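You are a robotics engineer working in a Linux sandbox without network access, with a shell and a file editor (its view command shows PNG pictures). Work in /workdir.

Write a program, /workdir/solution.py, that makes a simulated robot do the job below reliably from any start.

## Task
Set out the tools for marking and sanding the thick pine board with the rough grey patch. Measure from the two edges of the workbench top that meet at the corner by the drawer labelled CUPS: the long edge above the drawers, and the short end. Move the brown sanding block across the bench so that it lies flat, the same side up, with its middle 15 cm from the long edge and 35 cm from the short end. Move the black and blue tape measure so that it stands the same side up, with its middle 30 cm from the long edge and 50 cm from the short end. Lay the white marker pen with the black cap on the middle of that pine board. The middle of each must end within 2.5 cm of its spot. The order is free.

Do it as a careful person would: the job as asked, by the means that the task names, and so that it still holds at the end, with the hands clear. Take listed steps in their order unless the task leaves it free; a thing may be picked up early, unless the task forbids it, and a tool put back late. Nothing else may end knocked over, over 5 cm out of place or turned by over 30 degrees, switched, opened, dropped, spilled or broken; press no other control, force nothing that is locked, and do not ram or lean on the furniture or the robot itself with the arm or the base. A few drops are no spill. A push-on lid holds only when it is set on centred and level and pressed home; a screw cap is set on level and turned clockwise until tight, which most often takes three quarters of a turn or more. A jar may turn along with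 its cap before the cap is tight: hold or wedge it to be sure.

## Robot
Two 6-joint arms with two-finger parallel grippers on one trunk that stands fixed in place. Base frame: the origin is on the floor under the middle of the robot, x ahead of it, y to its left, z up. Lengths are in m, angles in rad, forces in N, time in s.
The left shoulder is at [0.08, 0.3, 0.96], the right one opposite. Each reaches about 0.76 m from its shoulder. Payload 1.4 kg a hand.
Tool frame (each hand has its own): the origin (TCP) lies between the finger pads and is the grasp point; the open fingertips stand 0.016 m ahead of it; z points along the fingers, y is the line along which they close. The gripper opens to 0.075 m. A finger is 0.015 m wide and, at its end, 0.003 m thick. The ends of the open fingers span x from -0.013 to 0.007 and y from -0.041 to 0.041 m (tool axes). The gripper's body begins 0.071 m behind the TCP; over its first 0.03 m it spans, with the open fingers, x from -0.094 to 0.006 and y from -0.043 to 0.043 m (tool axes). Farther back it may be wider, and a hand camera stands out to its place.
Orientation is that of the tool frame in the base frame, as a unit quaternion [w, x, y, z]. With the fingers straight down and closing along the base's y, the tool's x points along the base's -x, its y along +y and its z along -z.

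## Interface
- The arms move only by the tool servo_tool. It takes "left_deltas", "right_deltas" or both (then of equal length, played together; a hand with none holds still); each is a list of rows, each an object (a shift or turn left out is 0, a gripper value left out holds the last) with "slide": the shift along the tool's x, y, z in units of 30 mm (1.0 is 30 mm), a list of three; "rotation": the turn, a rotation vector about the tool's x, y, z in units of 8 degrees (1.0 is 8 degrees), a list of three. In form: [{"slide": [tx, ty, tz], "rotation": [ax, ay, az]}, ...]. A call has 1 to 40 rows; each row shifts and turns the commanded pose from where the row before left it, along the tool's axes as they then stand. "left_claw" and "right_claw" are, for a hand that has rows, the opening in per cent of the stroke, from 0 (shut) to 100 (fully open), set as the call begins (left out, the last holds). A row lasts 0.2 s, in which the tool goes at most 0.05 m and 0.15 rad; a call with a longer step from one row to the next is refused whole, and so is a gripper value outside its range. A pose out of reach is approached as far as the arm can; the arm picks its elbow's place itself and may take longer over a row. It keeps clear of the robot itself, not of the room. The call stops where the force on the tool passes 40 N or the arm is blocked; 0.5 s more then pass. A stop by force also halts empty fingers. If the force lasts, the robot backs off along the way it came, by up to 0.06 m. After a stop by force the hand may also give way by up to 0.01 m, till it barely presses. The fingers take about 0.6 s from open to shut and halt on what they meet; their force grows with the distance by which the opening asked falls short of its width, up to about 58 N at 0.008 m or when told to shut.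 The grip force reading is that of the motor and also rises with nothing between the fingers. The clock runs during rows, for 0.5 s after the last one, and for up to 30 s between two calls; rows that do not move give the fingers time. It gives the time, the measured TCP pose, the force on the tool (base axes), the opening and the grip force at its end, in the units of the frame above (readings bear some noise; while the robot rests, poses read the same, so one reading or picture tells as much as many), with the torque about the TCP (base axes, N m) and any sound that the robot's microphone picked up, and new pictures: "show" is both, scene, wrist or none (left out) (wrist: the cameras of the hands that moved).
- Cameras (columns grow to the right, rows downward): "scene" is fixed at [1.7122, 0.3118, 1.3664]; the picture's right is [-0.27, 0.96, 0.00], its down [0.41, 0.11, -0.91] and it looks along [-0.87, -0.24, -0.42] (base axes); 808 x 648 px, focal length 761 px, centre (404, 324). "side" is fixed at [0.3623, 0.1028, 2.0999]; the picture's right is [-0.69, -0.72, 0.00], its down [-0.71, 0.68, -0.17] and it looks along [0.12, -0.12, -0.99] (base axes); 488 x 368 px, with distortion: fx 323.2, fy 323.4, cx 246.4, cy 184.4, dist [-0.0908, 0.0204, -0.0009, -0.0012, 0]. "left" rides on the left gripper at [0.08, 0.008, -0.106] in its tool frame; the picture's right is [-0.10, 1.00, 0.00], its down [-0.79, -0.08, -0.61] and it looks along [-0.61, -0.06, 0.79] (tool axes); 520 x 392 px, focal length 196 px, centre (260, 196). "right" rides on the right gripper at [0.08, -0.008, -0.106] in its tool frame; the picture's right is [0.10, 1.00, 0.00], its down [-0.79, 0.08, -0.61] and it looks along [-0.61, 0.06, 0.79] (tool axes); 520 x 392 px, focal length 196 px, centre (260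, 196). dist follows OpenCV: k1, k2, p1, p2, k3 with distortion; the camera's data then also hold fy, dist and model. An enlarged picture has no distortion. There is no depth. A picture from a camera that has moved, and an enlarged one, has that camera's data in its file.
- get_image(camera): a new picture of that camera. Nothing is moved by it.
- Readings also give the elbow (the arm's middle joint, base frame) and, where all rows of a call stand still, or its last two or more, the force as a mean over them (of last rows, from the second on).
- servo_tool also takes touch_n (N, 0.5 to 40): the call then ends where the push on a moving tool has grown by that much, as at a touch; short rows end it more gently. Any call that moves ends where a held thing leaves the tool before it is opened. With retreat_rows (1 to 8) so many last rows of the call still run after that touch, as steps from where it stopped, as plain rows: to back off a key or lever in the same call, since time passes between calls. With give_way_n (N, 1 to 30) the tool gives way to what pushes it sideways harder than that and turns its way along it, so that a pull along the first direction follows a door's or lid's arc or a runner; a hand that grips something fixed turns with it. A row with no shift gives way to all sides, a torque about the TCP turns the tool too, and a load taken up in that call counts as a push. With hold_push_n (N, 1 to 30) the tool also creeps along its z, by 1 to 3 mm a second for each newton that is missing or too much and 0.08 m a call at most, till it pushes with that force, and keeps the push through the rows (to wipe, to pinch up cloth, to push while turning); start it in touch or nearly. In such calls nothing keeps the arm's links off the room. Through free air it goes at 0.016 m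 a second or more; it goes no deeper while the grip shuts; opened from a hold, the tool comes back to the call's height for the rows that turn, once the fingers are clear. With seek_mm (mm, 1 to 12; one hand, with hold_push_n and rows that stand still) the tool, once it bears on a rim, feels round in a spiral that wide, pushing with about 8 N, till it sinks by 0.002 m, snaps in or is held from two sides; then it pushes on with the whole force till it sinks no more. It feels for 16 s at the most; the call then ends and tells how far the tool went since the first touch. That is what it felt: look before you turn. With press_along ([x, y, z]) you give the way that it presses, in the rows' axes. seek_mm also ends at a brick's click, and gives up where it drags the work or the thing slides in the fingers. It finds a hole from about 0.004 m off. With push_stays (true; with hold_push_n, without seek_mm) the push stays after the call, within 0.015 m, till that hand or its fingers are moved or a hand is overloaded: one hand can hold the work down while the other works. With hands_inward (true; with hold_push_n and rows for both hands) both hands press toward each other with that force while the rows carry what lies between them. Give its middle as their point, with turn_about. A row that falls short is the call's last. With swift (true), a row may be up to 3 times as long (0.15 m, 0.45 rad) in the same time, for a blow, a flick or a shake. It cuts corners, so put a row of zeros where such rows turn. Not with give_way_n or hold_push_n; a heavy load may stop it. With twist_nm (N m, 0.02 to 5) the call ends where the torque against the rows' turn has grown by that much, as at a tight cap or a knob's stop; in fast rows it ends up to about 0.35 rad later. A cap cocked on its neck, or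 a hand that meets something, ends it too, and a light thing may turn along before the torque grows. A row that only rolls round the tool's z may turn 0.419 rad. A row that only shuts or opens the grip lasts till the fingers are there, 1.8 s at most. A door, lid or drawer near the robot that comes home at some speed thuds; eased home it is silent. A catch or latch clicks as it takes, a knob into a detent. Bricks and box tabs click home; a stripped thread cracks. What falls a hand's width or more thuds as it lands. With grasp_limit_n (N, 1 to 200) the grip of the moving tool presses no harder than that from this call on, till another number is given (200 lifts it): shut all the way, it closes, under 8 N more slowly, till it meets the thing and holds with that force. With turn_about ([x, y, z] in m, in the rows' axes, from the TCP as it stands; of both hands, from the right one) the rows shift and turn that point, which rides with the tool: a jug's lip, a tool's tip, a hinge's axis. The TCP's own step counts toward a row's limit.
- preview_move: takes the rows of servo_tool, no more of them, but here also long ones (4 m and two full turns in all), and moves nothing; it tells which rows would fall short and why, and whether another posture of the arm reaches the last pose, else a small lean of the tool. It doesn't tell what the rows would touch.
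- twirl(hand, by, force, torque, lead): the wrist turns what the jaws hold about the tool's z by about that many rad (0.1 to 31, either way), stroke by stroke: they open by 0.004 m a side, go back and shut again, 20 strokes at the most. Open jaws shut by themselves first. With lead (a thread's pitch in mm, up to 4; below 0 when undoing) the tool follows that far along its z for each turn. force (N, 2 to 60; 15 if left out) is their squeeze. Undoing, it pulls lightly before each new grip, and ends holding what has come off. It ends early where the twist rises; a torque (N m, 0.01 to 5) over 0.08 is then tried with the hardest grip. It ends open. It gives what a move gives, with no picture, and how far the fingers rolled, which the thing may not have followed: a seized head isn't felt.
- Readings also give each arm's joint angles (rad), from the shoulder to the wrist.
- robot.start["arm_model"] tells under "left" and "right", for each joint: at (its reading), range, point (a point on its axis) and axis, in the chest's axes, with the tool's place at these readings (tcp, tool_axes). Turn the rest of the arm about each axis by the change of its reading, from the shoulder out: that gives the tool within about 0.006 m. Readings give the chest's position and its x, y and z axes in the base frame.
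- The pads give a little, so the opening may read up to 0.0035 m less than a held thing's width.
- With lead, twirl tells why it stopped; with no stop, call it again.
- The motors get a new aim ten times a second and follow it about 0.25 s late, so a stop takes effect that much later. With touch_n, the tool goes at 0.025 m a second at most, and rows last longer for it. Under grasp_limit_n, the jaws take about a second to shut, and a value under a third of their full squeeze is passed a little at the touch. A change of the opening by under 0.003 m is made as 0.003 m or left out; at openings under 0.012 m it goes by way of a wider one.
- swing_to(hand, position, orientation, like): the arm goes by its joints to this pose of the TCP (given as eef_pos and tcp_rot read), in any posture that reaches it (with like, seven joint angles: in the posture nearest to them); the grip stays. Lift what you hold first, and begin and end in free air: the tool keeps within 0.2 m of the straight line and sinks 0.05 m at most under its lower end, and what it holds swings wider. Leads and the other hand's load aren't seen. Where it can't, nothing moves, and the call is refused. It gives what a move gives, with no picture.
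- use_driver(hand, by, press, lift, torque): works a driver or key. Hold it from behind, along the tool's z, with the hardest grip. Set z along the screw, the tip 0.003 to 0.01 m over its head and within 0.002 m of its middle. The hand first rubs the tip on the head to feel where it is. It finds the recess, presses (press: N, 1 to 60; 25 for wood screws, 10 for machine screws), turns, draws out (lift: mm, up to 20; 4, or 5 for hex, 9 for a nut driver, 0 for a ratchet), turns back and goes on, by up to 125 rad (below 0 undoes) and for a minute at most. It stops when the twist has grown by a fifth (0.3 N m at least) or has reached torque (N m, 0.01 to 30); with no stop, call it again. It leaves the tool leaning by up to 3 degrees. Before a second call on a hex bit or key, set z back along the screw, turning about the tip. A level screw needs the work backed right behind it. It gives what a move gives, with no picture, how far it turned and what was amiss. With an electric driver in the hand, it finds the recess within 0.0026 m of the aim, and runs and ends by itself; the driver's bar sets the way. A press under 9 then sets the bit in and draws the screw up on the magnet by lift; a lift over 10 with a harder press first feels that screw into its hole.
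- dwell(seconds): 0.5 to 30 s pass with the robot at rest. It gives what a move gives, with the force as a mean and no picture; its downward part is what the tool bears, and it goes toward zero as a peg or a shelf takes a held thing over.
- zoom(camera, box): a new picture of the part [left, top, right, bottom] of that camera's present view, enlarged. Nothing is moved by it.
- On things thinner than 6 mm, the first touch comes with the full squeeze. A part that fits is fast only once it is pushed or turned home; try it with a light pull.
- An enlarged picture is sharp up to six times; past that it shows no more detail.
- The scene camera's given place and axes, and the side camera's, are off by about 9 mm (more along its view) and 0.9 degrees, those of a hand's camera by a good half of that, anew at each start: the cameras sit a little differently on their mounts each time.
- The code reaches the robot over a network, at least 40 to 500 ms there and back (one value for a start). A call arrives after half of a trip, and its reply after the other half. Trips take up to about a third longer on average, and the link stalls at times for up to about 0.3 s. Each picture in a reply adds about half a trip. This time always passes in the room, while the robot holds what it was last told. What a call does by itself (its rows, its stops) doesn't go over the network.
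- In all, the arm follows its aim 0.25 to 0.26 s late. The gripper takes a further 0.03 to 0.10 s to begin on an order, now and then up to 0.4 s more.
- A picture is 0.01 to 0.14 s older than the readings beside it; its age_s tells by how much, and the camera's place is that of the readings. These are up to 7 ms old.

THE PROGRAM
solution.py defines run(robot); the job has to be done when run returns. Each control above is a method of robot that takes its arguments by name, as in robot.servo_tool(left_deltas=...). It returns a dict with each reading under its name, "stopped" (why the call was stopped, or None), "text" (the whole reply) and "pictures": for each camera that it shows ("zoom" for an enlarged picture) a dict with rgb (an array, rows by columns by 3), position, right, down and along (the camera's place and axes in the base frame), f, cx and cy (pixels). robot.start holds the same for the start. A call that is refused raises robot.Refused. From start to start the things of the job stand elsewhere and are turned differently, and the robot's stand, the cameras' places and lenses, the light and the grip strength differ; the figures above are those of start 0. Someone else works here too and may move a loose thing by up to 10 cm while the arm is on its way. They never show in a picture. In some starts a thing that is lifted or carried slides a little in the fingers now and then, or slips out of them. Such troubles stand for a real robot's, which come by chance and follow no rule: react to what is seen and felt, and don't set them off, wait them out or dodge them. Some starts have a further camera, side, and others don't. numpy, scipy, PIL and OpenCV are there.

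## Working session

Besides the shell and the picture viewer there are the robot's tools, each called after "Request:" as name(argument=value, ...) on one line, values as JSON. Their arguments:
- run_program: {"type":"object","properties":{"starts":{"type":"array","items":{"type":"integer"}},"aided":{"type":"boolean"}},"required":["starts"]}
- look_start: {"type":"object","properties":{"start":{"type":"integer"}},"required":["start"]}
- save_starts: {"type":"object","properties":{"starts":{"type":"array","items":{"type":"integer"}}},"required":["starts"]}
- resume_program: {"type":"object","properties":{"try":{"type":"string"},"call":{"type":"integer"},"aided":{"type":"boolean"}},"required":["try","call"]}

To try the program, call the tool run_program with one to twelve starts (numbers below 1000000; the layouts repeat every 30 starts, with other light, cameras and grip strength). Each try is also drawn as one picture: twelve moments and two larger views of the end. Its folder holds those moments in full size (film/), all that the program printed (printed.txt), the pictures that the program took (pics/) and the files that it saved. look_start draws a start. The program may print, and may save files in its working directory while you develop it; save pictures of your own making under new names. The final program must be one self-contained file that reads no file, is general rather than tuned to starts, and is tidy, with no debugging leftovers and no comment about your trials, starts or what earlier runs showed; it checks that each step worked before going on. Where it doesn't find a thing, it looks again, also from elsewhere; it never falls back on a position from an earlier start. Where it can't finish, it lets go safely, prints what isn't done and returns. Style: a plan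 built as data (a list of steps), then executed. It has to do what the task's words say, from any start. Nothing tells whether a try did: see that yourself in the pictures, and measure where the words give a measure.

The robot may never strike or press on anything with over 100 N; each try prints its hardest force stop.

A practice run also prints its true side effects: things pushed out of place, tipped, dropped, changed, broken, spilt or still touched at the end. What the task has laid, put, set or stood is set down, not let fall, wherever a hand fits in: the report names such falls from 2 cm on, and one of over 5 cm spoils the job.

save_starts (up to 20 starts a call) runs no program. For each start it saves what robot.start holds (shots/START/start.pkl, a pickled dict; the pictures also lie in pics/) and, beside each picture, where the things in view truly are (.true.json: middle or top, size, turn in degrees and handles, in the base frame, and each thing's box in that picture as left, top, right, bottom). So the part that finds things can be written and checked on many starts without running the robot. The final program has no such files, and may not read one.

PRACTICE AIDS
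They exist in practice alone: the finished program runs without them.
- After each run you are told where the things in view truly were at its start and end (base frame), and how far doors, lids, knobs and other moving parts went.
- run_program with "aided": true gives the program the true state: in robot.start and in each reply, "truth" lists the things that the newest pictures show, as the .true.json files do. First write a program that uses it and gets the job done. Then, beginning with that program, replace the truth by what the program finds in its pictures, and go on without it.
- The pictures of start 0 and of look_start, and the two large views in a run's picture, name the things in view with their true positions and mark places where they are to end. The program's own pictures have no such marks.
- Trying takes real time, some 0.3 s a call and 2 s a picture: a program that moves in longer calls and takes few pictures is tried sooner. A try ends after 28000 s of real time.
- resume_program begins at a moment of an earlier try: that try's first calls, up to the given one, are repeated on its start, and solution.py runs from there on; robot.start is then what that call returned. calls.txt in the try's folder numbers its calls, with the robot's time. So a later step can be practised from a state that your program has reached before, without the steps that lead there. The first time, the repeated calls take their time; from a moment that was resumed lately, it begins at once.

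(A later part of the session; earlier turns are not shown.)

Request:
run_program(starts=[162,163,164,167,168,169,171,173,174,176,177,179])

```text
start 162: the program ran to its end; ended at 201 s after 108 calls; force stops 0; side effects: none; picture: runs/011_start162/film.png
truly, at the start (base frame, m): marker pen middle [0.376, -0.095, 0.909], turned 0.0 degrees; pine board middle [0.613, -0.186, 0.909], turned -44.0 degrees; tape measure middle [0.553, 0.046, 0.933], turned -90.0 degrees; workbench top [0.9, -0.42, 0.9], turned -90.0 degrees; sanding block middle [0.59, 0.302, 0.915], turned 0.0 degrees; workbench end top [0.8, 0.4, 0.9], turned -90.0 degrees; kitchen scale tare button middle [0.394, 0.435, 0.919], slid to -0.0 (shut 0.0, open 0.002); kitchen scale middle [0.48, 0.49, 0.909], turned -90.0 degrees; cups drawer middle [0.514, 0.284, 0.746], slid to 0.0 (shut 0.0, open 0.33); tools drawer middle [0.514, -0.506, 0.746], slid to 0.0 (shut 0.0, open 0.33); dial middle [0.68, 0.54, 0.948], turned to 0.0 degrees (shut 0.0, open 355.0)
truly, at the end (base frame, m): marker pen middle [0.617, -0.188, 0.928], turned 0.0 degrees; pine board middle [0.613, -0.188, 0.909], turned -44.0 degrees; tape measure middle [0.615, 0.102, 0.933], turned -62.0 degrees; workbench top [0.9, -0.42, 0.9], turned -90.0 degrees; sanding block middle [0.463, 0.255, 0.915], turned 0.0 degrees; workbench end top [0.8, 0.4, 0.9], turned -90.0 degrees; kitchen scale tare button middle [0.394, 0.435, 0.919], slid to -0.0 (shut 0.0, open 0.002); kitchen scale middle [0.48, 0.49, 0.909], turned -90.0 degrees; tools drawer middle [0.514, -0.506, 0.746], slid to 0.0 (shut 0.0, open 0.33); dial middle [0.68, 0.54, 0.948], turned to 0.0 degrees (shut 0.0, open 355.0);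 kitchen timer middle [0.68, 0.54, 0.917], turned -75.0 degrees
truly, parts that move: kitchen scale tare button slides from 0 (shut) to 2 (open) mm: -0 at the start, -0 to -0 on the way, -0 at the end; cups drawer slides from 0 (shut) to 330 (open) mm: 0 at the start, 0 to 0 on the way, 0 at the end; tools drawer slides from 0 (shut) to 330 (open) mm: 0 at the start, 0 to 0 on the way, 0 at the end; dial turns from 0 (shut) to 355 (open) degrees: 0 at the start, 0 to 0 on the way, 0 at the end; tape drawer slides from 0 (shut) to 330 (open) mm: 0 at the start, 0 to 0 on the way, 0 at the end

start 163: the program ran to its end; ended at 204 s after 108 calls; force stops 0; side effects: none; picture: runs/011_start163/film.png
truly, at the start (base frame, m): marker pen middle [0.403, -0.152, 0.909], turned 0.0 degrees; pine board middle [0.614, -0.247, 0.909], turned -100.0 degrees; tape measure middle [0.504, 0.034, 0.933], turned -90.0 degrees; workbench top [0.9, -0.47, 0.9], turned -90.0 degrees; sanding block middle [0.586, 0.23, 0.915], turned 0.0 degrees; workbench end top [0.8, 0.35, 0.9], turned -90.0 degrees; kitchen scale tare button middle [0.394, 0.385, 0.919], slid to -0.0 (shut 0.0, open 0.002); kitchen scale middle [0.48, 0.44, 0.909], turned -90.0 degrees; cups drawer middle [0.514, 0.234, 0.746], slid to 0.0 (shut 0.0, open 0.33); tools drawer middle [0.514, -0.556, 0.746], slid to 0.0 (shut 0.0, open 0.33); dial middle [0.68, 0.49, 0.948], turned to 0.0 degrees (shut 0.0, open 355.0); kitchen timer middle [0.68, 0.49, 0.917], turned -75.0 degrees
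truly, at the end (base frame, m): marker pen middle [0.614, -0.25, 0.928], turned 0.0 degrees; pine board middle [0.614, -0.248, 0.909], turned -100.0 degrees; tape measure middle [0.613, 0.053, 0.933], turned -45.0 degrees; workbench top [0.9, -0.47, 0.9], turned -90.0 degrees; sanding block middle [0.463, 0.206, 0.915], turned -1.0 degrees; workbench end top [0.8, 0.35, 0.9], turned -90.0 degrees; kitchen scale tare button middle [0.394, 0.385, 0.919], slid to -0.0 (shut 0.0, open 0.002); kitchen scale middle [0.48, 0.44, 0.909], turned -90.0 degrees; tools drawer middle [0.514, -0.556, 0.746], slid to 0.0 (shut 0.0, open 0.33); dial middle [0.68, 0.49, 0.948], turned to 0.0 degrees (shut 0.0, open 355.0); kitchen timer middle [0.68, 0.49, 0.917], turned -75.0 degrees
truly, parts that move: kitchen scale tare button slides from 0 (shut) to 2 (open) mm: -0 at the start, -0 to -0 on the way, -0 at the end; cups drawer slides from 0 (shut) to 330 (open) mm: 0 at the start, 0 to 0 on the way, 0 at the end; tools drawer slides from 0 (shut) to 330 (open) mm: 0 at the start, 0 to 0 on the way, 0 at the end; dial turns from 0 (shut) to 355 (open) degrees: 0 at the start, 0 to 0 on the way, 0 at the end; tape drawer slides from 0 (shut) to 330 (open) mm: 0 at the start, 0 to 0 on the way, 0 at the end

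start 164: the program ran to its end; ended at 219 s after 107 calls; force stops 0; side effects: none; picture: runs/011_start164/film.png
truly, at the start (base frame, m): marker pen middle [0.444, 0.012, 0.909], turned 0.0 degrees; pine board middle [0.462, -0.194, 0.909], turned 40.0 degrees; tape measure middle [0.536, 0.089, 0.933], turned -90.0 degrees; workbench top [0.9, -0.42, 0.9], turned -90.0 degrees; sanding block middle [0.682, 0.283, 0.915], turned 0.0 degrees; workbench end top [0.8, 0.4, 0.9], turned -90.0 degrees; kitchen scale tare button middle [0.394, 0.435, 0.919], slid to -0.0 (shut 0.0, open 0.002); kitchen scale middle [0.48, 0.49, 0.909], turned -90.0 degrees; cups drawer middle [0.514, 0.284, 0.746], slid to 0.0 (shut 0.0, open 0.33); tools drawer middle [0.514, -0.506, 0.746], slid to 0.0 (shut 0.0, open 0.33)
truly, at the end (base frame, m): marker pen middle [0.466, -0.193, 0.928], turned 0.0 degrees; pine board middle [0.462, -0.194, 0.909], turned 40.0 degrees; tape measure middle [0.62, 0.1, 0.933], turned -61.0 degrees; workbench top [0.9, -0.42, 0.9], turned -90.0 degrees; sanding block middle [0.462, 0.256, 0.915], turned 0.0 degrees; workbench end top [0.8, 0.4, 0.9], turned -90.0 degrees; kitchen scale tare button middle [0.394, 0.435, 0.919], slid to -0.0 (shut 0.0, open 0.002); kitchen scale middle [0.48, 0.49, 0.909], turned -90.0 degrees; tools drawer middle [0.514, -0.506, 0.746], slid to 0.0 (shut 0.0, open 0.33); dial middle [0.68, 0.54, 0.948], turned to 0.0 degrees (shut 0.0, open 355.0); kitchen timer middle [0.68, 0.54, 0.917], turned -75.0 degrees
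truly, parts that move: kitchen scale tare button slides from 0 (shut) to 2 (open) mm: -0 at the start, -0 to -0 on the way, -0 at the end; cups drawer slides from 0 (shut) to 330 (open) mm: 0 at the start, 0 to 0 on the way, 0 at the end; tools drawer slides from 0 (shut) to 330 (open) mm: 0 at the start, 0 to 0 on the way, 0 at the end; tape drawer slides from 0 (shut) to 330 (open) mm: 0 at the start, 0 to 0 on the way, 0 at the end; dial turns from 0 (shut) to 355 (open) degrees: 0 at the start, 0 to 0 on the way, 0 at the end

start 167: the program ran to its end; ended at 232 s after 107 calls; force stops 0; side effects: none; picture: runs/011_start167/film.png
truly, at the start (base frame, m): marker pen middle [0.397, -0.199, 0.909], turned 0.0 degrees; pine board middle [0.67, -0.18, 0.909], turned -69.0 degrees; tape measure middle [0.479, -0.04, 0.933], turned -90.0 degrees; workbench top [0.9, -0.47, 0.9], turned -90.0 degrees; sanding block middle [0.698, 0.303, 0.915], turned 0.0 degrees; workbench end top [0.8, 0.35, 0.9], turned -90.0 degrees; kitchen scale tare button middle [0.394, 0.385, 0.919], slid to -0.0 (shut 0.0, open 0.002); kitchen scale middle [0.48, 0.44, 0.909], turned -90.0 degrees; cups drawer middle [0.514, 0.234, 0.746], slid to 0.0 (shut 0.0, open 0.33); tools drawer middle [0.514, -0.556, 0.746], slid to 0.0 (shut 0.0, open 0.33); dial middle [0.68, 0.49, 0.948], turned to 0.0 degrees (shut 0.0, open 355.0); kitchen timer middle [0.68, 0.49, 0.917], turned -75.0 degrees
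truly, at the end (base frame, m): marker pen middle [0.673, -0.181, 0.928], turned 15.0 degrees; pine board middle [0.67, -0.18, 0.909], turned -69.0 degrees; tape measure middle [0.614, 0.053, 0.933], turned -61.0 degrees; workbench top [0.9, -0.47, 0.9], turned -90.0 degrees; sanding block middle [0.466, 0.204, 0.915], turned 0.0 degrees; workbench end top [0.8, 0.35, 0.9], turned -90.0 degrees; kitchen scale tare button middle [0.394, 0.385, 0.919], slid to -0.0 (shut 0.0, open 0.002); kitchen scale middle [0.48, 0.44, 0.909], turned -90.0 degrees; tools drawer middle [0.514, -0.556, 0.746], slid to 0.0 (shut 0.0, open 0.33); dial middle [0.68, 0.49, 0.948], turned to 0.0 degrees (shut 0.0, open 355.0); kitchen timer middle [0.68, 0.49, 0.917], turned -75.0 degrees
truly, parts that move: kitchen scale tare button slides from 0 (shut) to 2 (open) mm: -0 at the start, -0 to -0 on the way, -0 at the end; cups drawer slides from 0 (shut) to 330 (open) mm: 0 at the start, 0 to 0 on the way, 0 at the end; tools drawer slides from 0 (shut) to 330 (open) mm: 0 at the start, 0 to 0 on the way, 0 at the end; dial turns from 0 (shut) to 355 (open) degrees: 0 at the start, 0 to 0 on the way, 0 at the end; tape drawer slides from 0 (shut) to 330 (open) mm: 0 at the start, 0 to 0 on the way, 0 at the end

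start 168: the program ran to its end; ended at 298 s after 141 calls; force stops 0; side effects: none; picture: runs/011_start168/film.png
truly, at the start (base frame, m): marker pen middle [0.373, -0.15, 0.909], turned 0.0 degrees; pine board middle [0.575, -0.236, 0.909], turned -50.0 degrees; tape measure middle [0.465, -0.049, 0.933], turned -90.0 degrees; workbench top [0.9, -0.57, 0.9], turned -90.0 degrees; sanding block middle [0.605, 0.198, 0.915], turned 0.0 degrees; workbench end top [0.8, 0.25, 0.9], turned -90.0 degrees; kitchen scale tare button middle [0.394, 0.285, 0.919], slid to -0.0 (shut 0.0, open 0.002); kitchen scale middle [0.48, 0.34, 0.909], turned -90.0 degrees; cups drawer middle [0.514, 0.134, 0.746], slid to 0.0 (shut 0.0, open 0.33); dial middle [0.68, 0.39, 0.948], turned to 0.0 degrees (shut 0.0, open 355.0); kitchen timer middle [0.68, 0.39, 0.917], turned -75.0 degrees; tools drawer middle [0.514, -0.656, 0.746], slid to 0.0 (shut 0.0, open 0.33); tape drawer middle [0.514, -0.261, 0.746], slid to 0.0 (shut 0.0, open 0.33)
truly, at the end (base frame, m): marker pen middle [0.576, -0.235, 0.928], turned 0.0 degrees; pine board middle [0.575, -0.238, 0.909], turned -50.0 degrees; tape measure middle [0.613, -0.042, 0.933], turned -135.0 degrees; workbench top [0.9, -0.57, 0.9], turned -90.0 degrees; sanding block middle [0.467, 0.106, 0.915], turned 0.0 degrees; workbench end top [0.8, 0.25, 0.9], turned -90.0 degrees; kitchen scale tare button middle [0.394, 0.285, 0.919], slid to -0.0 (shut 0.0, open 0.002); kitchen scale middle [0.48, 0.34, 0.909], turned -90.0 degrees; dial middle [0.68, 0.39, 0.948], turned to 0.0 degrees (shut 0.0, open 355.0); kitchen timer middle [0.68, 0.39, 0.917], turned -75.0 degrees; tape drawer middle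 [0.514, -0.261, 0.746], slid to 0.0 (shut 0.0, open 0.33)
truly, parts that move: kitchen scale tare button slides from 0 (shut) to 2 (open) mm: -0 at the start, -0 to -0 on the way, -0 at the end; cups drawer slides from 0 (shut) to 330 (open) mm: 0 at the start, 0 to 0 on the way, 0 at the end; dial turns from 0 (shut) to 355 (open) degrees: 0 at the start, 0 to 0 on the way, 0 at the end; tools drawer slides from 0 (shut) to 330 (open) mm: 0 at the start, 0 to 0 on the way, 0 at the end; tape drawer slides from 0 (shut) to 330 (open) mm: 0 at the start, 0 to 0 on the way, 0 at the end
Looking again: the sanding block is no longer where it was.

start 169: the program ran to its end; ended at 241 s after 107 calls; force stops 0; side effects: none; picture: runs/011_start169/film.png
truly, at the start (base frame, m): marker pen middle [0.391, -0.275, 0.909], turned 0.0 degrees; pine board middle [0.603, -0.244, 0.909], turned -124.0 degrees; tape measure middle [0.523, 0.029, 0.933], turned -90.0 degrees; workbench top [0.9, -0.47, 0.9], turned -90.0 degrees; sanding block middle [0.644, 0.239, 0.915], turned 0.0 degrees; workbench end top [0.8, 0.35, 0.9], turned -90.0 degrees; kitchen scale tare button middle [0.394, 0.385, 0.919], slid to -0.0 (shut 0.0, open 0.002); kitchen scale middle [0.48, 0.44, 0.909], turned -90.0 degrees; cups drawer middle [0.514, 0.234, 0.746], slid to 0.0 (shut 0.0, open 0.33); tools drawer middle [0.514, -0.556, 0.746], slid to 0.0 (shut 0.0, open 0.33); dial middle [0.68, 0.49, 0.948], turned to 0.0 degrees (shut 0.0, open 355.0); kitchen timer middle [0.68, 0.49, 0.917], turned -75.0 degrees
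truly, at the end (base frame, m): marker pen middle [0.603, -0.247, 0.928], turned 0.0 degrees; pine board middle [0.603, -0.244, 0.909], turned -125.0 degrees; tape measure middle [0.615, 0.053, 0.933], turned -59.0 degrees; workbench top [0.9, -0.47, 0.9], turned -90.0 degrees; sanding block middle [0.464, 0.205, 0.915], turned 0.0 degrees; workbench end top [0.8, 0.35, 0.9], turned -90.0 degrees; kitchen scale tare button middle [0.394, 0.385, 0.919], slid to -0.0 (shut 0.0, open 0.002); kitchen scale middle [0.48, 0.44, 0.909], turned -90.0 degrees; tools drawer middle [0.514, -0.556, 0.746], slid to 0.0 (shut 0.0, open 0.33); dial middle [0.68, 0.49, 0.948], turned to 0.0 degrees (shut 0.0, open 355.0); kitchen timer middle [0.68, 0.49, 0.917], turned -75.0 degrees
truly, parts that move: kitchen scale tare button slides from 0 (shut) to 2 (open) mm: -0 at the start, -0 to -0 on the way, -0 at the end; cups drawer slides from 0 (shut) to 330 (open) mm: 0 at the start, 0 to 0 on the way, 0 at the end; tools drawer slides from 0 (shut) to 330 (open) mm: 0 at the start, 0 to 0 on the way, 0 at the end; dial turns from 0 (shut) to 355 (open) degrees: 0 at the start, 0 to 0 on the way, 0 at the end; tape drawer slides from 0 (shut) to 330 (open) mm: 0 at the start, 0 to 0 on the way, 0 at the end

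start 171: the program ran to its end; ended at 249 s after 109 calls; force stops 0; side effects: none; picture: runs/011_start171/film.png
truly, at the start (base frame, m): marker pen middle [0.391, -0.146, 0.909], turned 0.0 degrees; pine board middle [0.509, -0.335, 0.909], turned -80.0 degrees; tape measure middle [0.487, 0.079, 0.933], turned -90.0 degrees; workbench top [0.9, -0.47, 0.9], turned -90.0 degrees; sanding block middle [0.579, 0.153, 0.915], turned 0.0 degrees; workbench end top [0.8, 0.35, 0.9], turned -90.0 degrees; kitchen scale middle [0.48, 0.44, 0.909], turned -90.0 degrees; cups drawer middle [0.514, 0.234, 0.746], slid to 0.0 (shut 0.0, open 0.33); tools drawer middle [0.514, -0.556, 0.746], slid to 0.0 (shut 0.0, open 0.33); dial middle [0.68, 0.49, 0.948], turned to 0.0 degrees (shut 0.0, open 355.0); kitchen timer middle [0.68, 0.49, 0.917], turned -75.0 degrees
truly, at the end (base frame, m): marker pen middle [0.509, -0.337, 0.928], turned 0.0 degrees; pine board middle [0.509, -0.334, 0.909], turned -80.0 degrees; tape measure middle [0.612, 0.055, 0.933], turned -30.0 degrees; workbench top [0.9, -0.47, 0.9], turned -90.0 degrees; sanding block middle [0.462, 0.204, 0.915], turned 0.0 degrees; workbench end top [0.8, 0.35, 0.9], turned -90.0 degrees; kitchen scale tare button middle [0.394, 0.385, 0.919], slid to -0.0 (shut 0.0, open 0.002); kitchen scale middle [0.48, 0.44, 0.909], turned -90.0 degrees; dial middle [0.68, 0.49, 0.948], turned to 0.0 degrees (shut 0.0, open 355.0); tools drawer middle [0.514, -0.556, 0.746], slid to 0.0 (shut 0.0, open 0.33); kitchen timer middle [0.68, 0.49, 0.917], turned -75.0 degrees
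truly, parts that move: cups drawer slides from 0 (shut) to 330 (open) mm: 0 at the start, 0 to 0 on the way, 0 at the end; tools drawer slides from 0 (shut) to 330 (open) mm: 0 at the start, 0 to 0 on the way, 0 at the end; dial turns from 0 (shut) to 355 (open) degrees: 0 at the start, 0 to 0 on the way, 0 at the end; kitchen scale tare button slides from 0 (shut) to 2 (open) mm: -0 at the start, -0 to -0 on the way, -0 at the end; tape drawer slides from 0 (shut) to 330 (open) mm: 0 at the start, 0 to 0 on the way, 0 at the end

start 173: the program ran to its end; ended at 217 s after 109 calls; force stops 0; side effects: none; picture: runs/011_start173/film.png
truly, at the start (base frame, m): marker pen middle [0.38, -0.099, 0.909], turned 0.0 degrees; pine board middle [0.617, -0.195, 0.909], turned 0.0 degrees; tape measure middle [0.442, 0.022, 0.933], turned -90.0 degrees; workbench top [0.9, -0.42, 0.9], turned -90.0 degrees; sanding block middle [0.641, 0.29, 0.915], turned 0.0 degrees; workbench end top [0.8, 0.4, 0.9], turned -90.0 degrees; kitchen scale tare button middle [0.394, 0.435, 0.919], slid to -0.0 (shut 0.0, open 0.002); kitchen scale middle [0.48, 0.49, 0.909], turned -90.0 degrees; cups drawer middle [0.514, 0.284, 0.746], slid to 0.0 (shut 0.0, open 0.33); tools drawer middle [0.514, -0.506, 0.746], slid to 0.0 (shut 0.0, open 0.33)
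truly, at the end (base frame, m): marker pen middle [0.621, -0.196, 0.928], turned 0.0 degrees; pine board middle [0.617, -0.195, 0.909], turned 0.0 degrees; tape measure middle [0.619, 0.107, 0.933], turned -60.0 degrees; workbench top [0.9, -0.42, 0.9], turned -90.0 degrees; sanding block middle [0.47, 0.257, 0.915], turned 0.0 degrees; workbench end top [0.8, 0.4, 0.9], turned -90.0 degrees; kitchen scale tare button middle [0.394, 0.435, 0.919], slid to -0.0 (shut 0.0, open 0.002); kitchen scale middle [0.48, 0.49, 0.909], turned -90.0 degrees; tools drawer middle [0.514, -0.506, 0.746], slid to 0.0 (shut 0.0, open 0.33); dial middle [0.68, 0.54, 0.948], turned to 0.0 degrees (shut 0.0, open 355.0); kitchen timer middle [0.68, 0.54, 0.917], turned -75.0 degrees
truly, parts that move: kitchen scale tare button slides from 0 (shut) to 2 (open) mm: -0 at the start, -0 to -0 on the way, -0 at the end; cups drawer slides from 0 (shut) to 330 (open) mm: 0 at the start, 0 to 0 on the way, 0 at the end; tools drawer slides from 0 (shut) to 330 (open) mm: 0 at the start, 0 to 0 on the way, 0 at the end; tape drawer slides from 0 (shut) to 330 (open) mm: 0 at the start, 0 to 0 on the way, 0 at the end; dial turns from 0 (shut) to 355 (open) degrees: 0 at the start, 0 to 0 on the way, 0 at the end

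start 174: the program ran to its end; ended at 204 s after 107 calls; force stops 0; side effects: none; picture: runs/011_start174/film.png
truly, at the start (base frame, m): marker pen middle [0.366, -0.152, 0.909], turned 0.0 degrees; pine board middle [0.64, -0.111, 0.909], turned -17.0 degrees; tape measure middle [0.524, 0.059, 0.933], turned -90.0 degrees; workbench top [0.9, -0.47, 0.9], turned -90.0 degrees; sanding block middle [0.66, 0.253, 0.915], turned 0.0 degrees; workbench end top [0.8, 0.35, 0.9], turned -90.0 degrees; kitchen scale tare button middle [0.394, 0.385, 0.919], slid to -0.0 (shut 0.0, open 0.002); kitchen scale middle [0.48, 0.44, 0.909], turned -90.0 degrees; cups drawer middle [0.514, 0.234, 0.746], slid to 0.0 (shut 0.0, open 0.33); tools drawer middle [0.514, -0.556, 0.746], slid to 0.0 (shut 0.0, open 0.33); dial middle [0.68, 0.49, 0.948], turned to 0.0 degrees (shut 0.0, open 355.0); kitchen timer middle [0.68, 0.49, 0.917], turned -75.0 degrees
truly, at the end (base frame, m): marker pen middle [0.642, -0.111, 0.928], turned 0.0 degrees; pine board middle [0.64, -0.111, 0.909], turned -17.0 degrees; tape measure middle [0.616, 0.055, 0.933], turned -60.0 degrees; workbench top [0.9, -0.47, 0.9], turned -90.0 degrees; sanding block middle [0.463, 0.207, 0.915], turned 1.0 degrees; workbench end top [0.8, 0.35, 0.9], turned -90.0 degrees; kitchen scale tare button middle [0.394, 0.385, 0.919], slid to -0.0 (shut 0.0, open 0.002); kitchen scale middle [0.48, 0.44, 0.909], turned -90.0 degrees; tools drawer middle [0.514, -0.556, 0.746], slid to 0.0 (shut 0.0, open 0.33); dial middle [0.68, 0.49, 0.948], turned to 0.0 degrees (shut 0.0, open 355.0); kitchen timer middle [0.68, 0.49, 0.917], turned -75.0 degrees
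truly, parts that move: kitchen scale tare button slides from 0 (shut) to 2 (open) mm: -0 at the start, -0 to -0 on the way, -0 at the end; cups drawer slides from 0 (shut) to 330 (open) mm: 0 at the start, 0 to 0 on the way, 0 at the end; tools drawer slides from 0 (shut) to 330 (open) mm: 0 at the start, 0 to 0 on the way, 0 at the end; dial turns from 0 (shut) to 355 (open) degrees: 0 at the start, 0 to 0 on the way, 0 at the end; tape drawer slides from 0 (shut) to 330 (open) mm: 0 at the start, 0 to 0 on the way, 0 at the end

start 176: the program ran to its end; ended at 201 s after 106 calls; force stops 0; side effects: none; picture: runs/011_start176/film.png
truly, at the start (base frame, m): marker pen middle [0.405, -0.234, 0.909], turned 0.0 degrees; pine board middle [0.593, -0.249, 0.909], turned -65.0 degrees; tape measure middle [0.496, 0.053, 0.933], turned -90.0 degrees; workbench top [0.9, -0.47, 0.9], turned -90.0 degrees; sanding block middle [0.54, 0.167, 0.915], turned 0.0 degrees; workbench end top [0.8, 0.35, 0.9], turned -90.0 degrees; kitchen scale tare button middle [0.394, 0.385, 0.919], slid to -0.0 (shut 0.0, open 0.002); kitchen scale middle [0.48, 0.44, 0.909], turned -90.0 degrees; cups drawer middle [0.514, 0.234, 0.746], slid to 0.0 (shut 0.0, open 0.33); tools drawer middle [0.514, -0.556, 0.746], slid to 0.0 (shut 0.0, open 0.33); dial middle [0.68, 0.49, 0.948], turned to 0.0 degrees (shut 0.0, open 355.0); kitchen timer middle [0.68, 0.49, 0.917], turned -75.0 degrees
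truly, at the end (base frame, m): marker pen middle [0.594, -0.251, 0.928], turned 0.0 degrees; pine board middle [0.593, -0.248, 0.909], turned -65.0 degrees; tape measure middle [0.61, 0.056, 0.933], turned -30.0 degrees; workbench top [0.9, -0.47, 0.9], turned -90.0 degrees; sanding block middle [0.465, 0.206, 0.915], turned 0.0 degrees; workbench end top [0.8, 0.35, 0.9], turned -90.0 degrees; kitchen scale tare button middle [0.394, 0.385, 0.919], slid to -0.0 (shut 0.0, open 0.002); kitchen scale middle [0.48, 0.44, 0.909], turned -90.0 degrees; dial middle [0.68, 0.49, 0.948], turned to 0.0 degrees (shut 0.0, open 355.0); tools drawer middle [0.514, -0.556, 0.746], slid to 0.0 (shut 0.0, open 0.33); kitchen timer middle [0.68, 0.49, 0.917], turned -75.0 degrees
truly, parts that move: kitchen scale tare button slides from 0 (shut) to 2 (open) mm: -0 at the start, -0 to -0 on the way, -0 at the end; cups drawer slides from 0 (shut) to 330 (open) mm: 0 at the start, 0 to 0 on the way, 0 at the end; tools drawer slides from 0 (shut) to 330 (open) mm: 0 at the start, 0 to 0 on the way, 0 at the end; dial turns from 0 (shut) to 355 (open) degrees: 0 at the start, 0 to 0 on the way, 0 at the end; tape drawer slides from 0 (shut) to 330 (open) mm: 0 at the start, 0 to 0 on the way, 0 at the end

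start 177: the program ran to its end; ended at 214 s after 111 calls; force stops 0; side effects: none; picture: runs/011_start177/film.png
truly, at the start (base frame, m): marker pen middle [0.413, -0.165, 0.909], turned 0.0 degrees; pine board middle [0.621, -0.142, 0.909], turned 134.0 degrees; tape measure middle [0.467, 0.022, 0.933], turned -90.0 degrees; workbench top [0.9, -0.42, 0.9], turned -90.0 degrees; sanding block middle [0.567, 0.283, 0.915], turned 0.0 degrees; workbench end top [0.8, 0.4, 0.9], turned -90.0 degrees; kitchen scale tare button middle [0.394, 0.435, 0.919], slid to -0.0 (shut 0.0, open 0.002); kitchen scale middle [0.48, 0.49, 0.909], turned -90.0 degrees; cups drawer middle [0.514, 0.284, 0.746], slid to 0.0 (shut 0.0, open 0.33); tools drawer middle [0.514, -0.506, 0.746], slid to 0.0 (shut 0.0, open 0.33)
truly, at the end (base frame, m): marker pen middle [0.623, -0.143, 0.928], turned 0.0 degrees; pine board middle [0.621, -0.143, 0.909], turned 134.0 degrees; tape measure middle [0.602, 0.111, 0.933], turned -46.0 degrees; workbench top [0.9, -0.42, 0.9], turned -90.0 degrees; sanding block middle [0.464, 0.258, 0.915], turned 0.0 degrees; workbench end top [0.8, 0.4, 0.9], turned -90.0 degrees; kitchen scale tare button middle [0.394, 0.435, 0.919], slid to -0.0 (shut 0.0, open 0.002); kitchen scale middle [0.48, 0.49, 0.909], turned -90.0 degrees; tools drawer middle [0.514, -0.506, 0.746], slid to 0.0 (shut 0.0, open 0.33); dial middle [0.68, 0.54, 0.948], turned to 0.0 degrees (shut 0.0, open 355.0); kitchen timer middle [0.68, 0.54, 0.917], turned -75.0 degrees; cups drawer middle [0.514, 0.284, 0.746], slid to 0.0 (shut 0.0, open 0.33)
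truly, parts that move: kitchen scale tare button slides from 0 (shut) to 2 (open) mm: -0 at the start, -0 to -0 on the way, -0 at the end; cups drawer slides from 0 (shut) to 330 (open) mm: 0 at the start, 0 to 0 on the way, 0 at the end; tools drawer slides from 0 (shut) to 330 (open) mm: 0 at the start, 0 to 0 on the way, 0 at the end; tape drawer slides from 0 (shut) to 330 (open) mm: 0 at the start, 0 to 0 on the way, 0 at the end; dial turns from 0 (shut) to 355 (open) degrees: 0 at the start, 0 to 0 on the way, 0 at the end

start 179: the program ran to its end; ended at 224 s after 109 calls; force stops 0; side effects: none; picture: runs/011_start179/film.png
truly, at the start (base frame, m): marker pen middle [0.423, -0.218, 0.909], turned 0.0 degrees; pine board middle [0.658, -0.114, 0.909], turned -7.0 degrees; tape measure middle [0.441, 0.064, 0.933], turned -90.0 degrees; workbench top [0.9, -0.47, 0.9], turned -90.0 degrees; sanding block middle [0.61, 0.195, 0.915], turned 0.0 degrees; workbench end top [0.8, 0.35, 0.9], turned -90.0 degrees; kitchen scale tare button middle [0.394, 0.385, 0.919], slid to -0.0 (shut 0.0, open 0.002); kitchen scale middle [0.48, 0.44, 0.909], turned -90.0 degrees; cups drawer middle [0.514, 0.234, 0.746], slid to 0.0 (shut 0.0, open 0.33); tools drawer middle [0.514, -0.556, 0.746], slid to 0.0 (shut 0.0, open 0.33); dial middle [0.68, 0.49, 0.948], turned to 0.0 degrees (shut 0.0, open 355.0); kitchen timer middle [0.68, 0.49, 0.917], turned -75.0 degrees
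truly, at the end (base frame, m): marker pen middle [0.661, -0.118, 0.928], turned 14.0 degrees; pine board middle [0.658, -0.114, 0.909], turned -7.0 degrees; tape measure middle [0.614, 0.056, 0.933], turned -44.0 degrees; workbench top [0.9, -0.47, 0.9], turned -90.0 degrees; sanding block middle [0.465, 0.208, 0.915], turned 0.0 degrees; workbench end top [0.8, 0.35, 0.9], turned -90.0 degrees; kitchen scale tare button middle [0.394, 0.385, 0.919], slid to -0.0 (shut 0.0, open 0.002); kitchen scale middle [0.48, 0.44, 0.909], turned -90.0 degrees; tools drawer middle [0.514, -0.556, 0.746], slid to 0.0 (shut 0.0, open 0.33); dial middle [0.68, 0.49, 0.948], turned to 0.0 degrees (shut 0.0, open 355.0); kitchen timer middle [0.68, 0.49, 0.917], turned -75.0 degrees
truly, parts that move: kitchen scale tare button slides from 0 (shut) to 2 (open) mm: -0 at the start, -0 to -0 on the way, -0 at the end; cups drawer slides from 0 (shut) to 330 (open) mm: 0 at the start, 0 to 0 on the way, 0 at the end; tools drawer slides from 0 (shut) to 330 (open) mm: 0 at the start, 0 to 0 on the way, 0 at the end; dial turns from 0 (shut) to 355 (open) degrees: 0 at the start, 0 to 0 on the way, 0 at the end; tape drawer slides from 0 (shut) to 330 (open) mm: 0 at the start, 0 to 0 on the way, 0 at the end
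```

```bash
cd /workdir; wc -l dev/src/*.py dev/devtail.py solution.py; cat dev/src/10_kin.py dev/src/15_hand.py dev/src/18_things.py
```

```text
   109 dev/src/10_kin.py
    26 dev/src/15_hand.py
    54 dev/src/18_things.py
   268 dev/src/20_cal.py
   122 dev/src/30_arm.py
   301 dev/src/40_see.py
   238 dev/src/50_plan.py
   214 dev/src/60_job.py
    67 dev/devtail.py
  1399 solution.py
  2798 total
import itertools
from dataclasses import dataclass, field, replace

import cv2
import numpy as np
from scipy import ndimage
from scipy.optimize import least_squares
from scipy.spatial.transform import Rotation

# ----------------------------------------------------------------------------------------------
# The arms. Joints are counted alike for both: swivel, shoulder, elbow, pitch, yaw, roll.
# ----------------------------------------------------------------------------------------------
HANDS = ("left", "right")
SIDE = {"left": 1.0, "right": -1.0}
ARM_BASE = {hand: np.array([0.06, 0.3 * SIDE[hand], 0.96]) for hand in HANDS}
SHOULDER, UPPER_ARM, FOREARM, FOREARM_BEND, WRIST = 0.02, 0.264, 0.25224, 0.24017, 0.074
WRIST_TO_TCP = np.array([0.044, 0.0, 0.1663])
JOINT_MIN = np.array([-2.58, -1.535, 0.035, -1.535, -1.535, -2.059])
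JOINT_MAX = np.array([2.58, 2.059, 3.054, 1.535, 1.535, 2.059])
FINGERS_DOWN = np.diag([-1.0, 1.0, -1.0])
STROKE = 0.075
UP = np.array([0.0, 0.0, 1.0])


def turn(axis, angle):
    """Rotation matrices about x, y or z (axis 0, 1 or 2) for an angle or an array of angles."""
    angle = np.asarray(angle, float)
    i, j = (axis + 1) % 3, (axis + 2) % 3
    matrix = np.zeros(angle.shape + (3, 3))
    matrix[..., axis, axis] = 1.0
    matrix[..., i, i] = matrix[..., j, j] = np.cos(angle)
    matrix[..., j, i] = np.sin(angle)
    matrix[..., i, j] = -np.sin(angle)
    return matrix


def small_turn(vector):
    return Rotation.from_rotvec(vector.reshape(-1, 3)).as_matrix().reshape(vector.shape + (3,))


def apply(matrix, vector):
    return np.einsum("...ij,...j->...i", matrix, vector)


def transposed(matrix):
    return np.swapaxes(matrix, -1, -2)


def wrap(angle, period=2 * np.pi):
    return (angle + period / 2) % period - period / 2


def tool_axes(heading, lean, roll=0.0):
    """Fingers down, leaning by `lean` toward `heading`, then rolled about their own line."""
    return turn(2, heading) @ turn(1, -np.asarray(lean)) @ turn(2, roll) @ FINGERS_DOWN


def forward(q):
    """Place and axes of the tool, from the arm's base."""
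    upper, fore, wrist = np.moveaxis(np.cumsum(q[..., 1:4], -1), -1, 0)
    fore = fore - FOREARM_BEND
    out = SHOULDER + UPPER_ARM * np.sin(upper) + FOREARM * np.sin(fore) + WRIST * np.sin(wrist)
    up = UPPER_ARM * np.cos(upper) + FOREARM * np.cos(fore) + WRIST * np.cos(wrist)
    axes = turn(2, q[..., 0]) @ turn(1, wrist - np.pi) @ turn(0, q[..., 4]) @ turn(2, q[..., 5])
    axes = axes @ FINGERS_DOWN
    centre = np.stack([out * np.cos(q[..., 0]), out * np.sin(q[..., 0]), up], -1)
    return centre + axes @ WRIST_TO_TCP, axes


def inverse(place, axes):
    """Joint angles for a tool pose, and how far (m) the arm could still stretch there."""
    centre = place - axes @ WRIST_TO_TCP
    swivel = np.arctan2(centre[..., 1], centre[..., 0])
    local = turn(2, -swivel) @ axes @ FINGERS_DOWN
    wrist = np.pi + np.arctan2(local[..., 0, 2], local[..., 2, 2])
    out = np.hypot(centre[..., 0], centre[..., 1]) - SHOULDER - WRIST * np.sin(wrist)
    up = centre[..., 2] - WRIST * np.cos(wrist)
    span = np.hypot(out, up)
    bend = np.arccos(np.clip((span**2 - UPPER_ARM**2 - FOREARM**2) / (2 * UPPER_ARM * FOREARM), -1, 1))
    upper = np.arctan2(out, up) - np.arctan2(FOREARM * np.sin(bend), UPPER_ARM + FOREARM * np.cos(bend))
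    elbow = bend + FOREARM_BEND
    q = np.stack([swivel, upper, elbow, wrist - upper - elbow,
                  np.arcsin(np.clip(-local[..., 1, 2], -1, 1)),
                  np.arctan2(local[..., 1, 0], local[..., 1, 1])], -1)
    return q, UPPER_ARM + FOREARM - span


def gravity_load(q):
    """Relative torque of the arm's weight on each joint."""
    upper, fore, wrist = np.moveaxis(np.cumsum(q[..., 1:4], -1), -1, 0)
    pitch = np.sin(wrist) * np.cos(q[..., 4])
    elbow = np.sin(fore - FOREARM_BEND) + 0.25 * pitch
    none = np.zeros_like(pitch)
    return np.stack([none, np.sin(upper) + 0.7 * elbow, elbow, pitch,
                     np.sin(q[..., 4]) * np.cos(wrist), none], -1)


def read_joints(reply, hand):
    a, side = reply[hand + "_joint angles"], SIDE[hand]
    return np.array([-side * a[0], a[1], a[3], a[4], side * (a[5] - np.pi / 2), side * a[6]])


def straight(start, end, step=0.01, angle=0.05):
    """Poses along the straight way between two tool poses, both included."""
    spin = Rotation.from_matrix(start[1].T @ end[1]).as_rotvec()
    count = max(np.linalg.norm(end[0] - start[0]) / step, np.linalg.norm(spin) / angle, 1)
    share = np.linspace(0, 1, int(np.ceil(count)) + 1)[:, None]
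    return start[0] + share * (end[0] - start[0]), start[1] @ small_turn(share * spin)



def box_corners(low, high):
    return np.array(list(itertools.product(*zip(low, high))), float)


def hand_parts(opening):
    """The corners of the two fingers, the gripper's body and its motor, in the tool frame."""
    finger = np.vstack([box_corners((-0.012, 0, 0.016), (0.006, 0.003, 0.016))[::2],
                        [[0.006, 0, -0.071], [0.004, 0.028, -0.071], [0.004, 0.028, -0.06],
                         [-0.094, 0, -0.06], [-0.094, 0.02, -0.06], [-0.094, 0.02, -0.071]]])
    finger = finger + [0, opening / 2, 0]
    return [finger * [1, -1, 1], finger,
            box_corners((-0.094, -0.043, -0.101), (0.006, 0.043, -0.06)),
            box_corners((-0.074, -0.025, -0.14), (-0.014, 0.025, -0.1))]


def hand_points(opening, camera_mount):
    """Points all over the hand and its camera, in the tool frame."""
    place, axes = camera_mount
    camera = place + box_corners((-0.011, -0.011, -0.024), (0.011, 0.011, 0.0)) @ axes.T
    share = np.linspace(0, 1, 7)[:, None]
    points = np.vstack([a + share * (b - a) for part in hand_parts(opening)
                        for a, b in itertools.combinations(part, 2)])
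    points = points[np.unique(np.round(points / 0.015), axis=0, return_index=True)[1]]
    return np.vstack([points, *hand_parts(opening), camera])


# ----------------------------------------------------------------------------------------------
# The things of the job. A thing's pose is x, y, z of the middle of its foot, and its yaw.
# ----------------------------------------------------------------------------------------------
@dataclass(frozen=True, eq=False)
class Kind:
    name: str
    size: tuple
    parts: tuple              # the look and the corners of each convex part
    seen_at: float            # the height at which it is searched for
    tip_heights: tuple = ()   # where the fingertips may take it, above its foot; the best first
    grip_offsets: tuple = ()  # how far before its middle they may take it
    twists: tuple = (0,)      # degrees by which the closing fingers may turn it
    tilts: tuple = (0,)       # degrees by which its far end may stand up as it is set down

    @property
    def box(self):
        return slab(*self.size)

    @property
    def shape(self):
        return np.vstack([corners for _, corners in self.parts])

    def footprint(self, step=0.01):
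        along, across = (np.linspace(-side / 2, side / 2, int(side / step) + 2) for side in self.size[:2])
        return np.array(list(itertools.product(along, across, [0.0])))


def slab(length, width, height):
    return box_corners((-length / 2, -width / 2, 0), (length / 2, width / 2, height))


def rod(start, end, radius):
    angles = np.arange(12) * np.pi / 6
    return np.array([(x, radius * np.cos(a), radius * (1 + np.sin(a))) for x in (start, end) for a in angles])


BLOCK = Kind("sanding block", (0.11, 0.062, 0.03), (("cork", slab(0.11, 0.062, 0.03)),), 0.028,
             tip_heights=(0.006, 0.012, 0.017), grip_offsets=(0, 0.012, 0.024, 0.036))
TAPE = Kind("tape measure", (0.072, 0.032, 0.067),
            (("dark", np.vstack([slab(0.07, 0.032, 0.03), rod(-0.018, 0.018, 0.0335)[:, [1, 0, 2]]])),), 0.04,
            tip_heights=(0.022, 0.03), grip_offsets=(0, 0.008), twists=(0, -8, 8, -16, 16, -24, 24, -32, 32))
MARKER = Kind("marker pen", (0.135, 0.02, 0.018),
              (("white", rod(-0.0675, 0.02, 0.0085)), ("dark", rod(0.02, 0.0675, 0.009))), 0.01,
              tip_heights=(0.0,), grip_offsets=(0, 0.012, 0.024, 0.036, 0.046, 0.056), twists=(0, -10, 10),
              tilts=(0, 4, 8, 12))
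BOARD = Kind("pine board", (0.2, 0.14, 0.019), (("pine", slab(0.2, 0.14, 0.0) + 0.019 * UP),), 0.019)
MOVED = (TAPE, BLOCK, MARKER)


def posed(pose, points):
    """Points of a thing's frame in the bench frame, for one pose or many."""
    return pose[..., None, :3] + points @ transposed(turn(2, pose[..., 3]))
```

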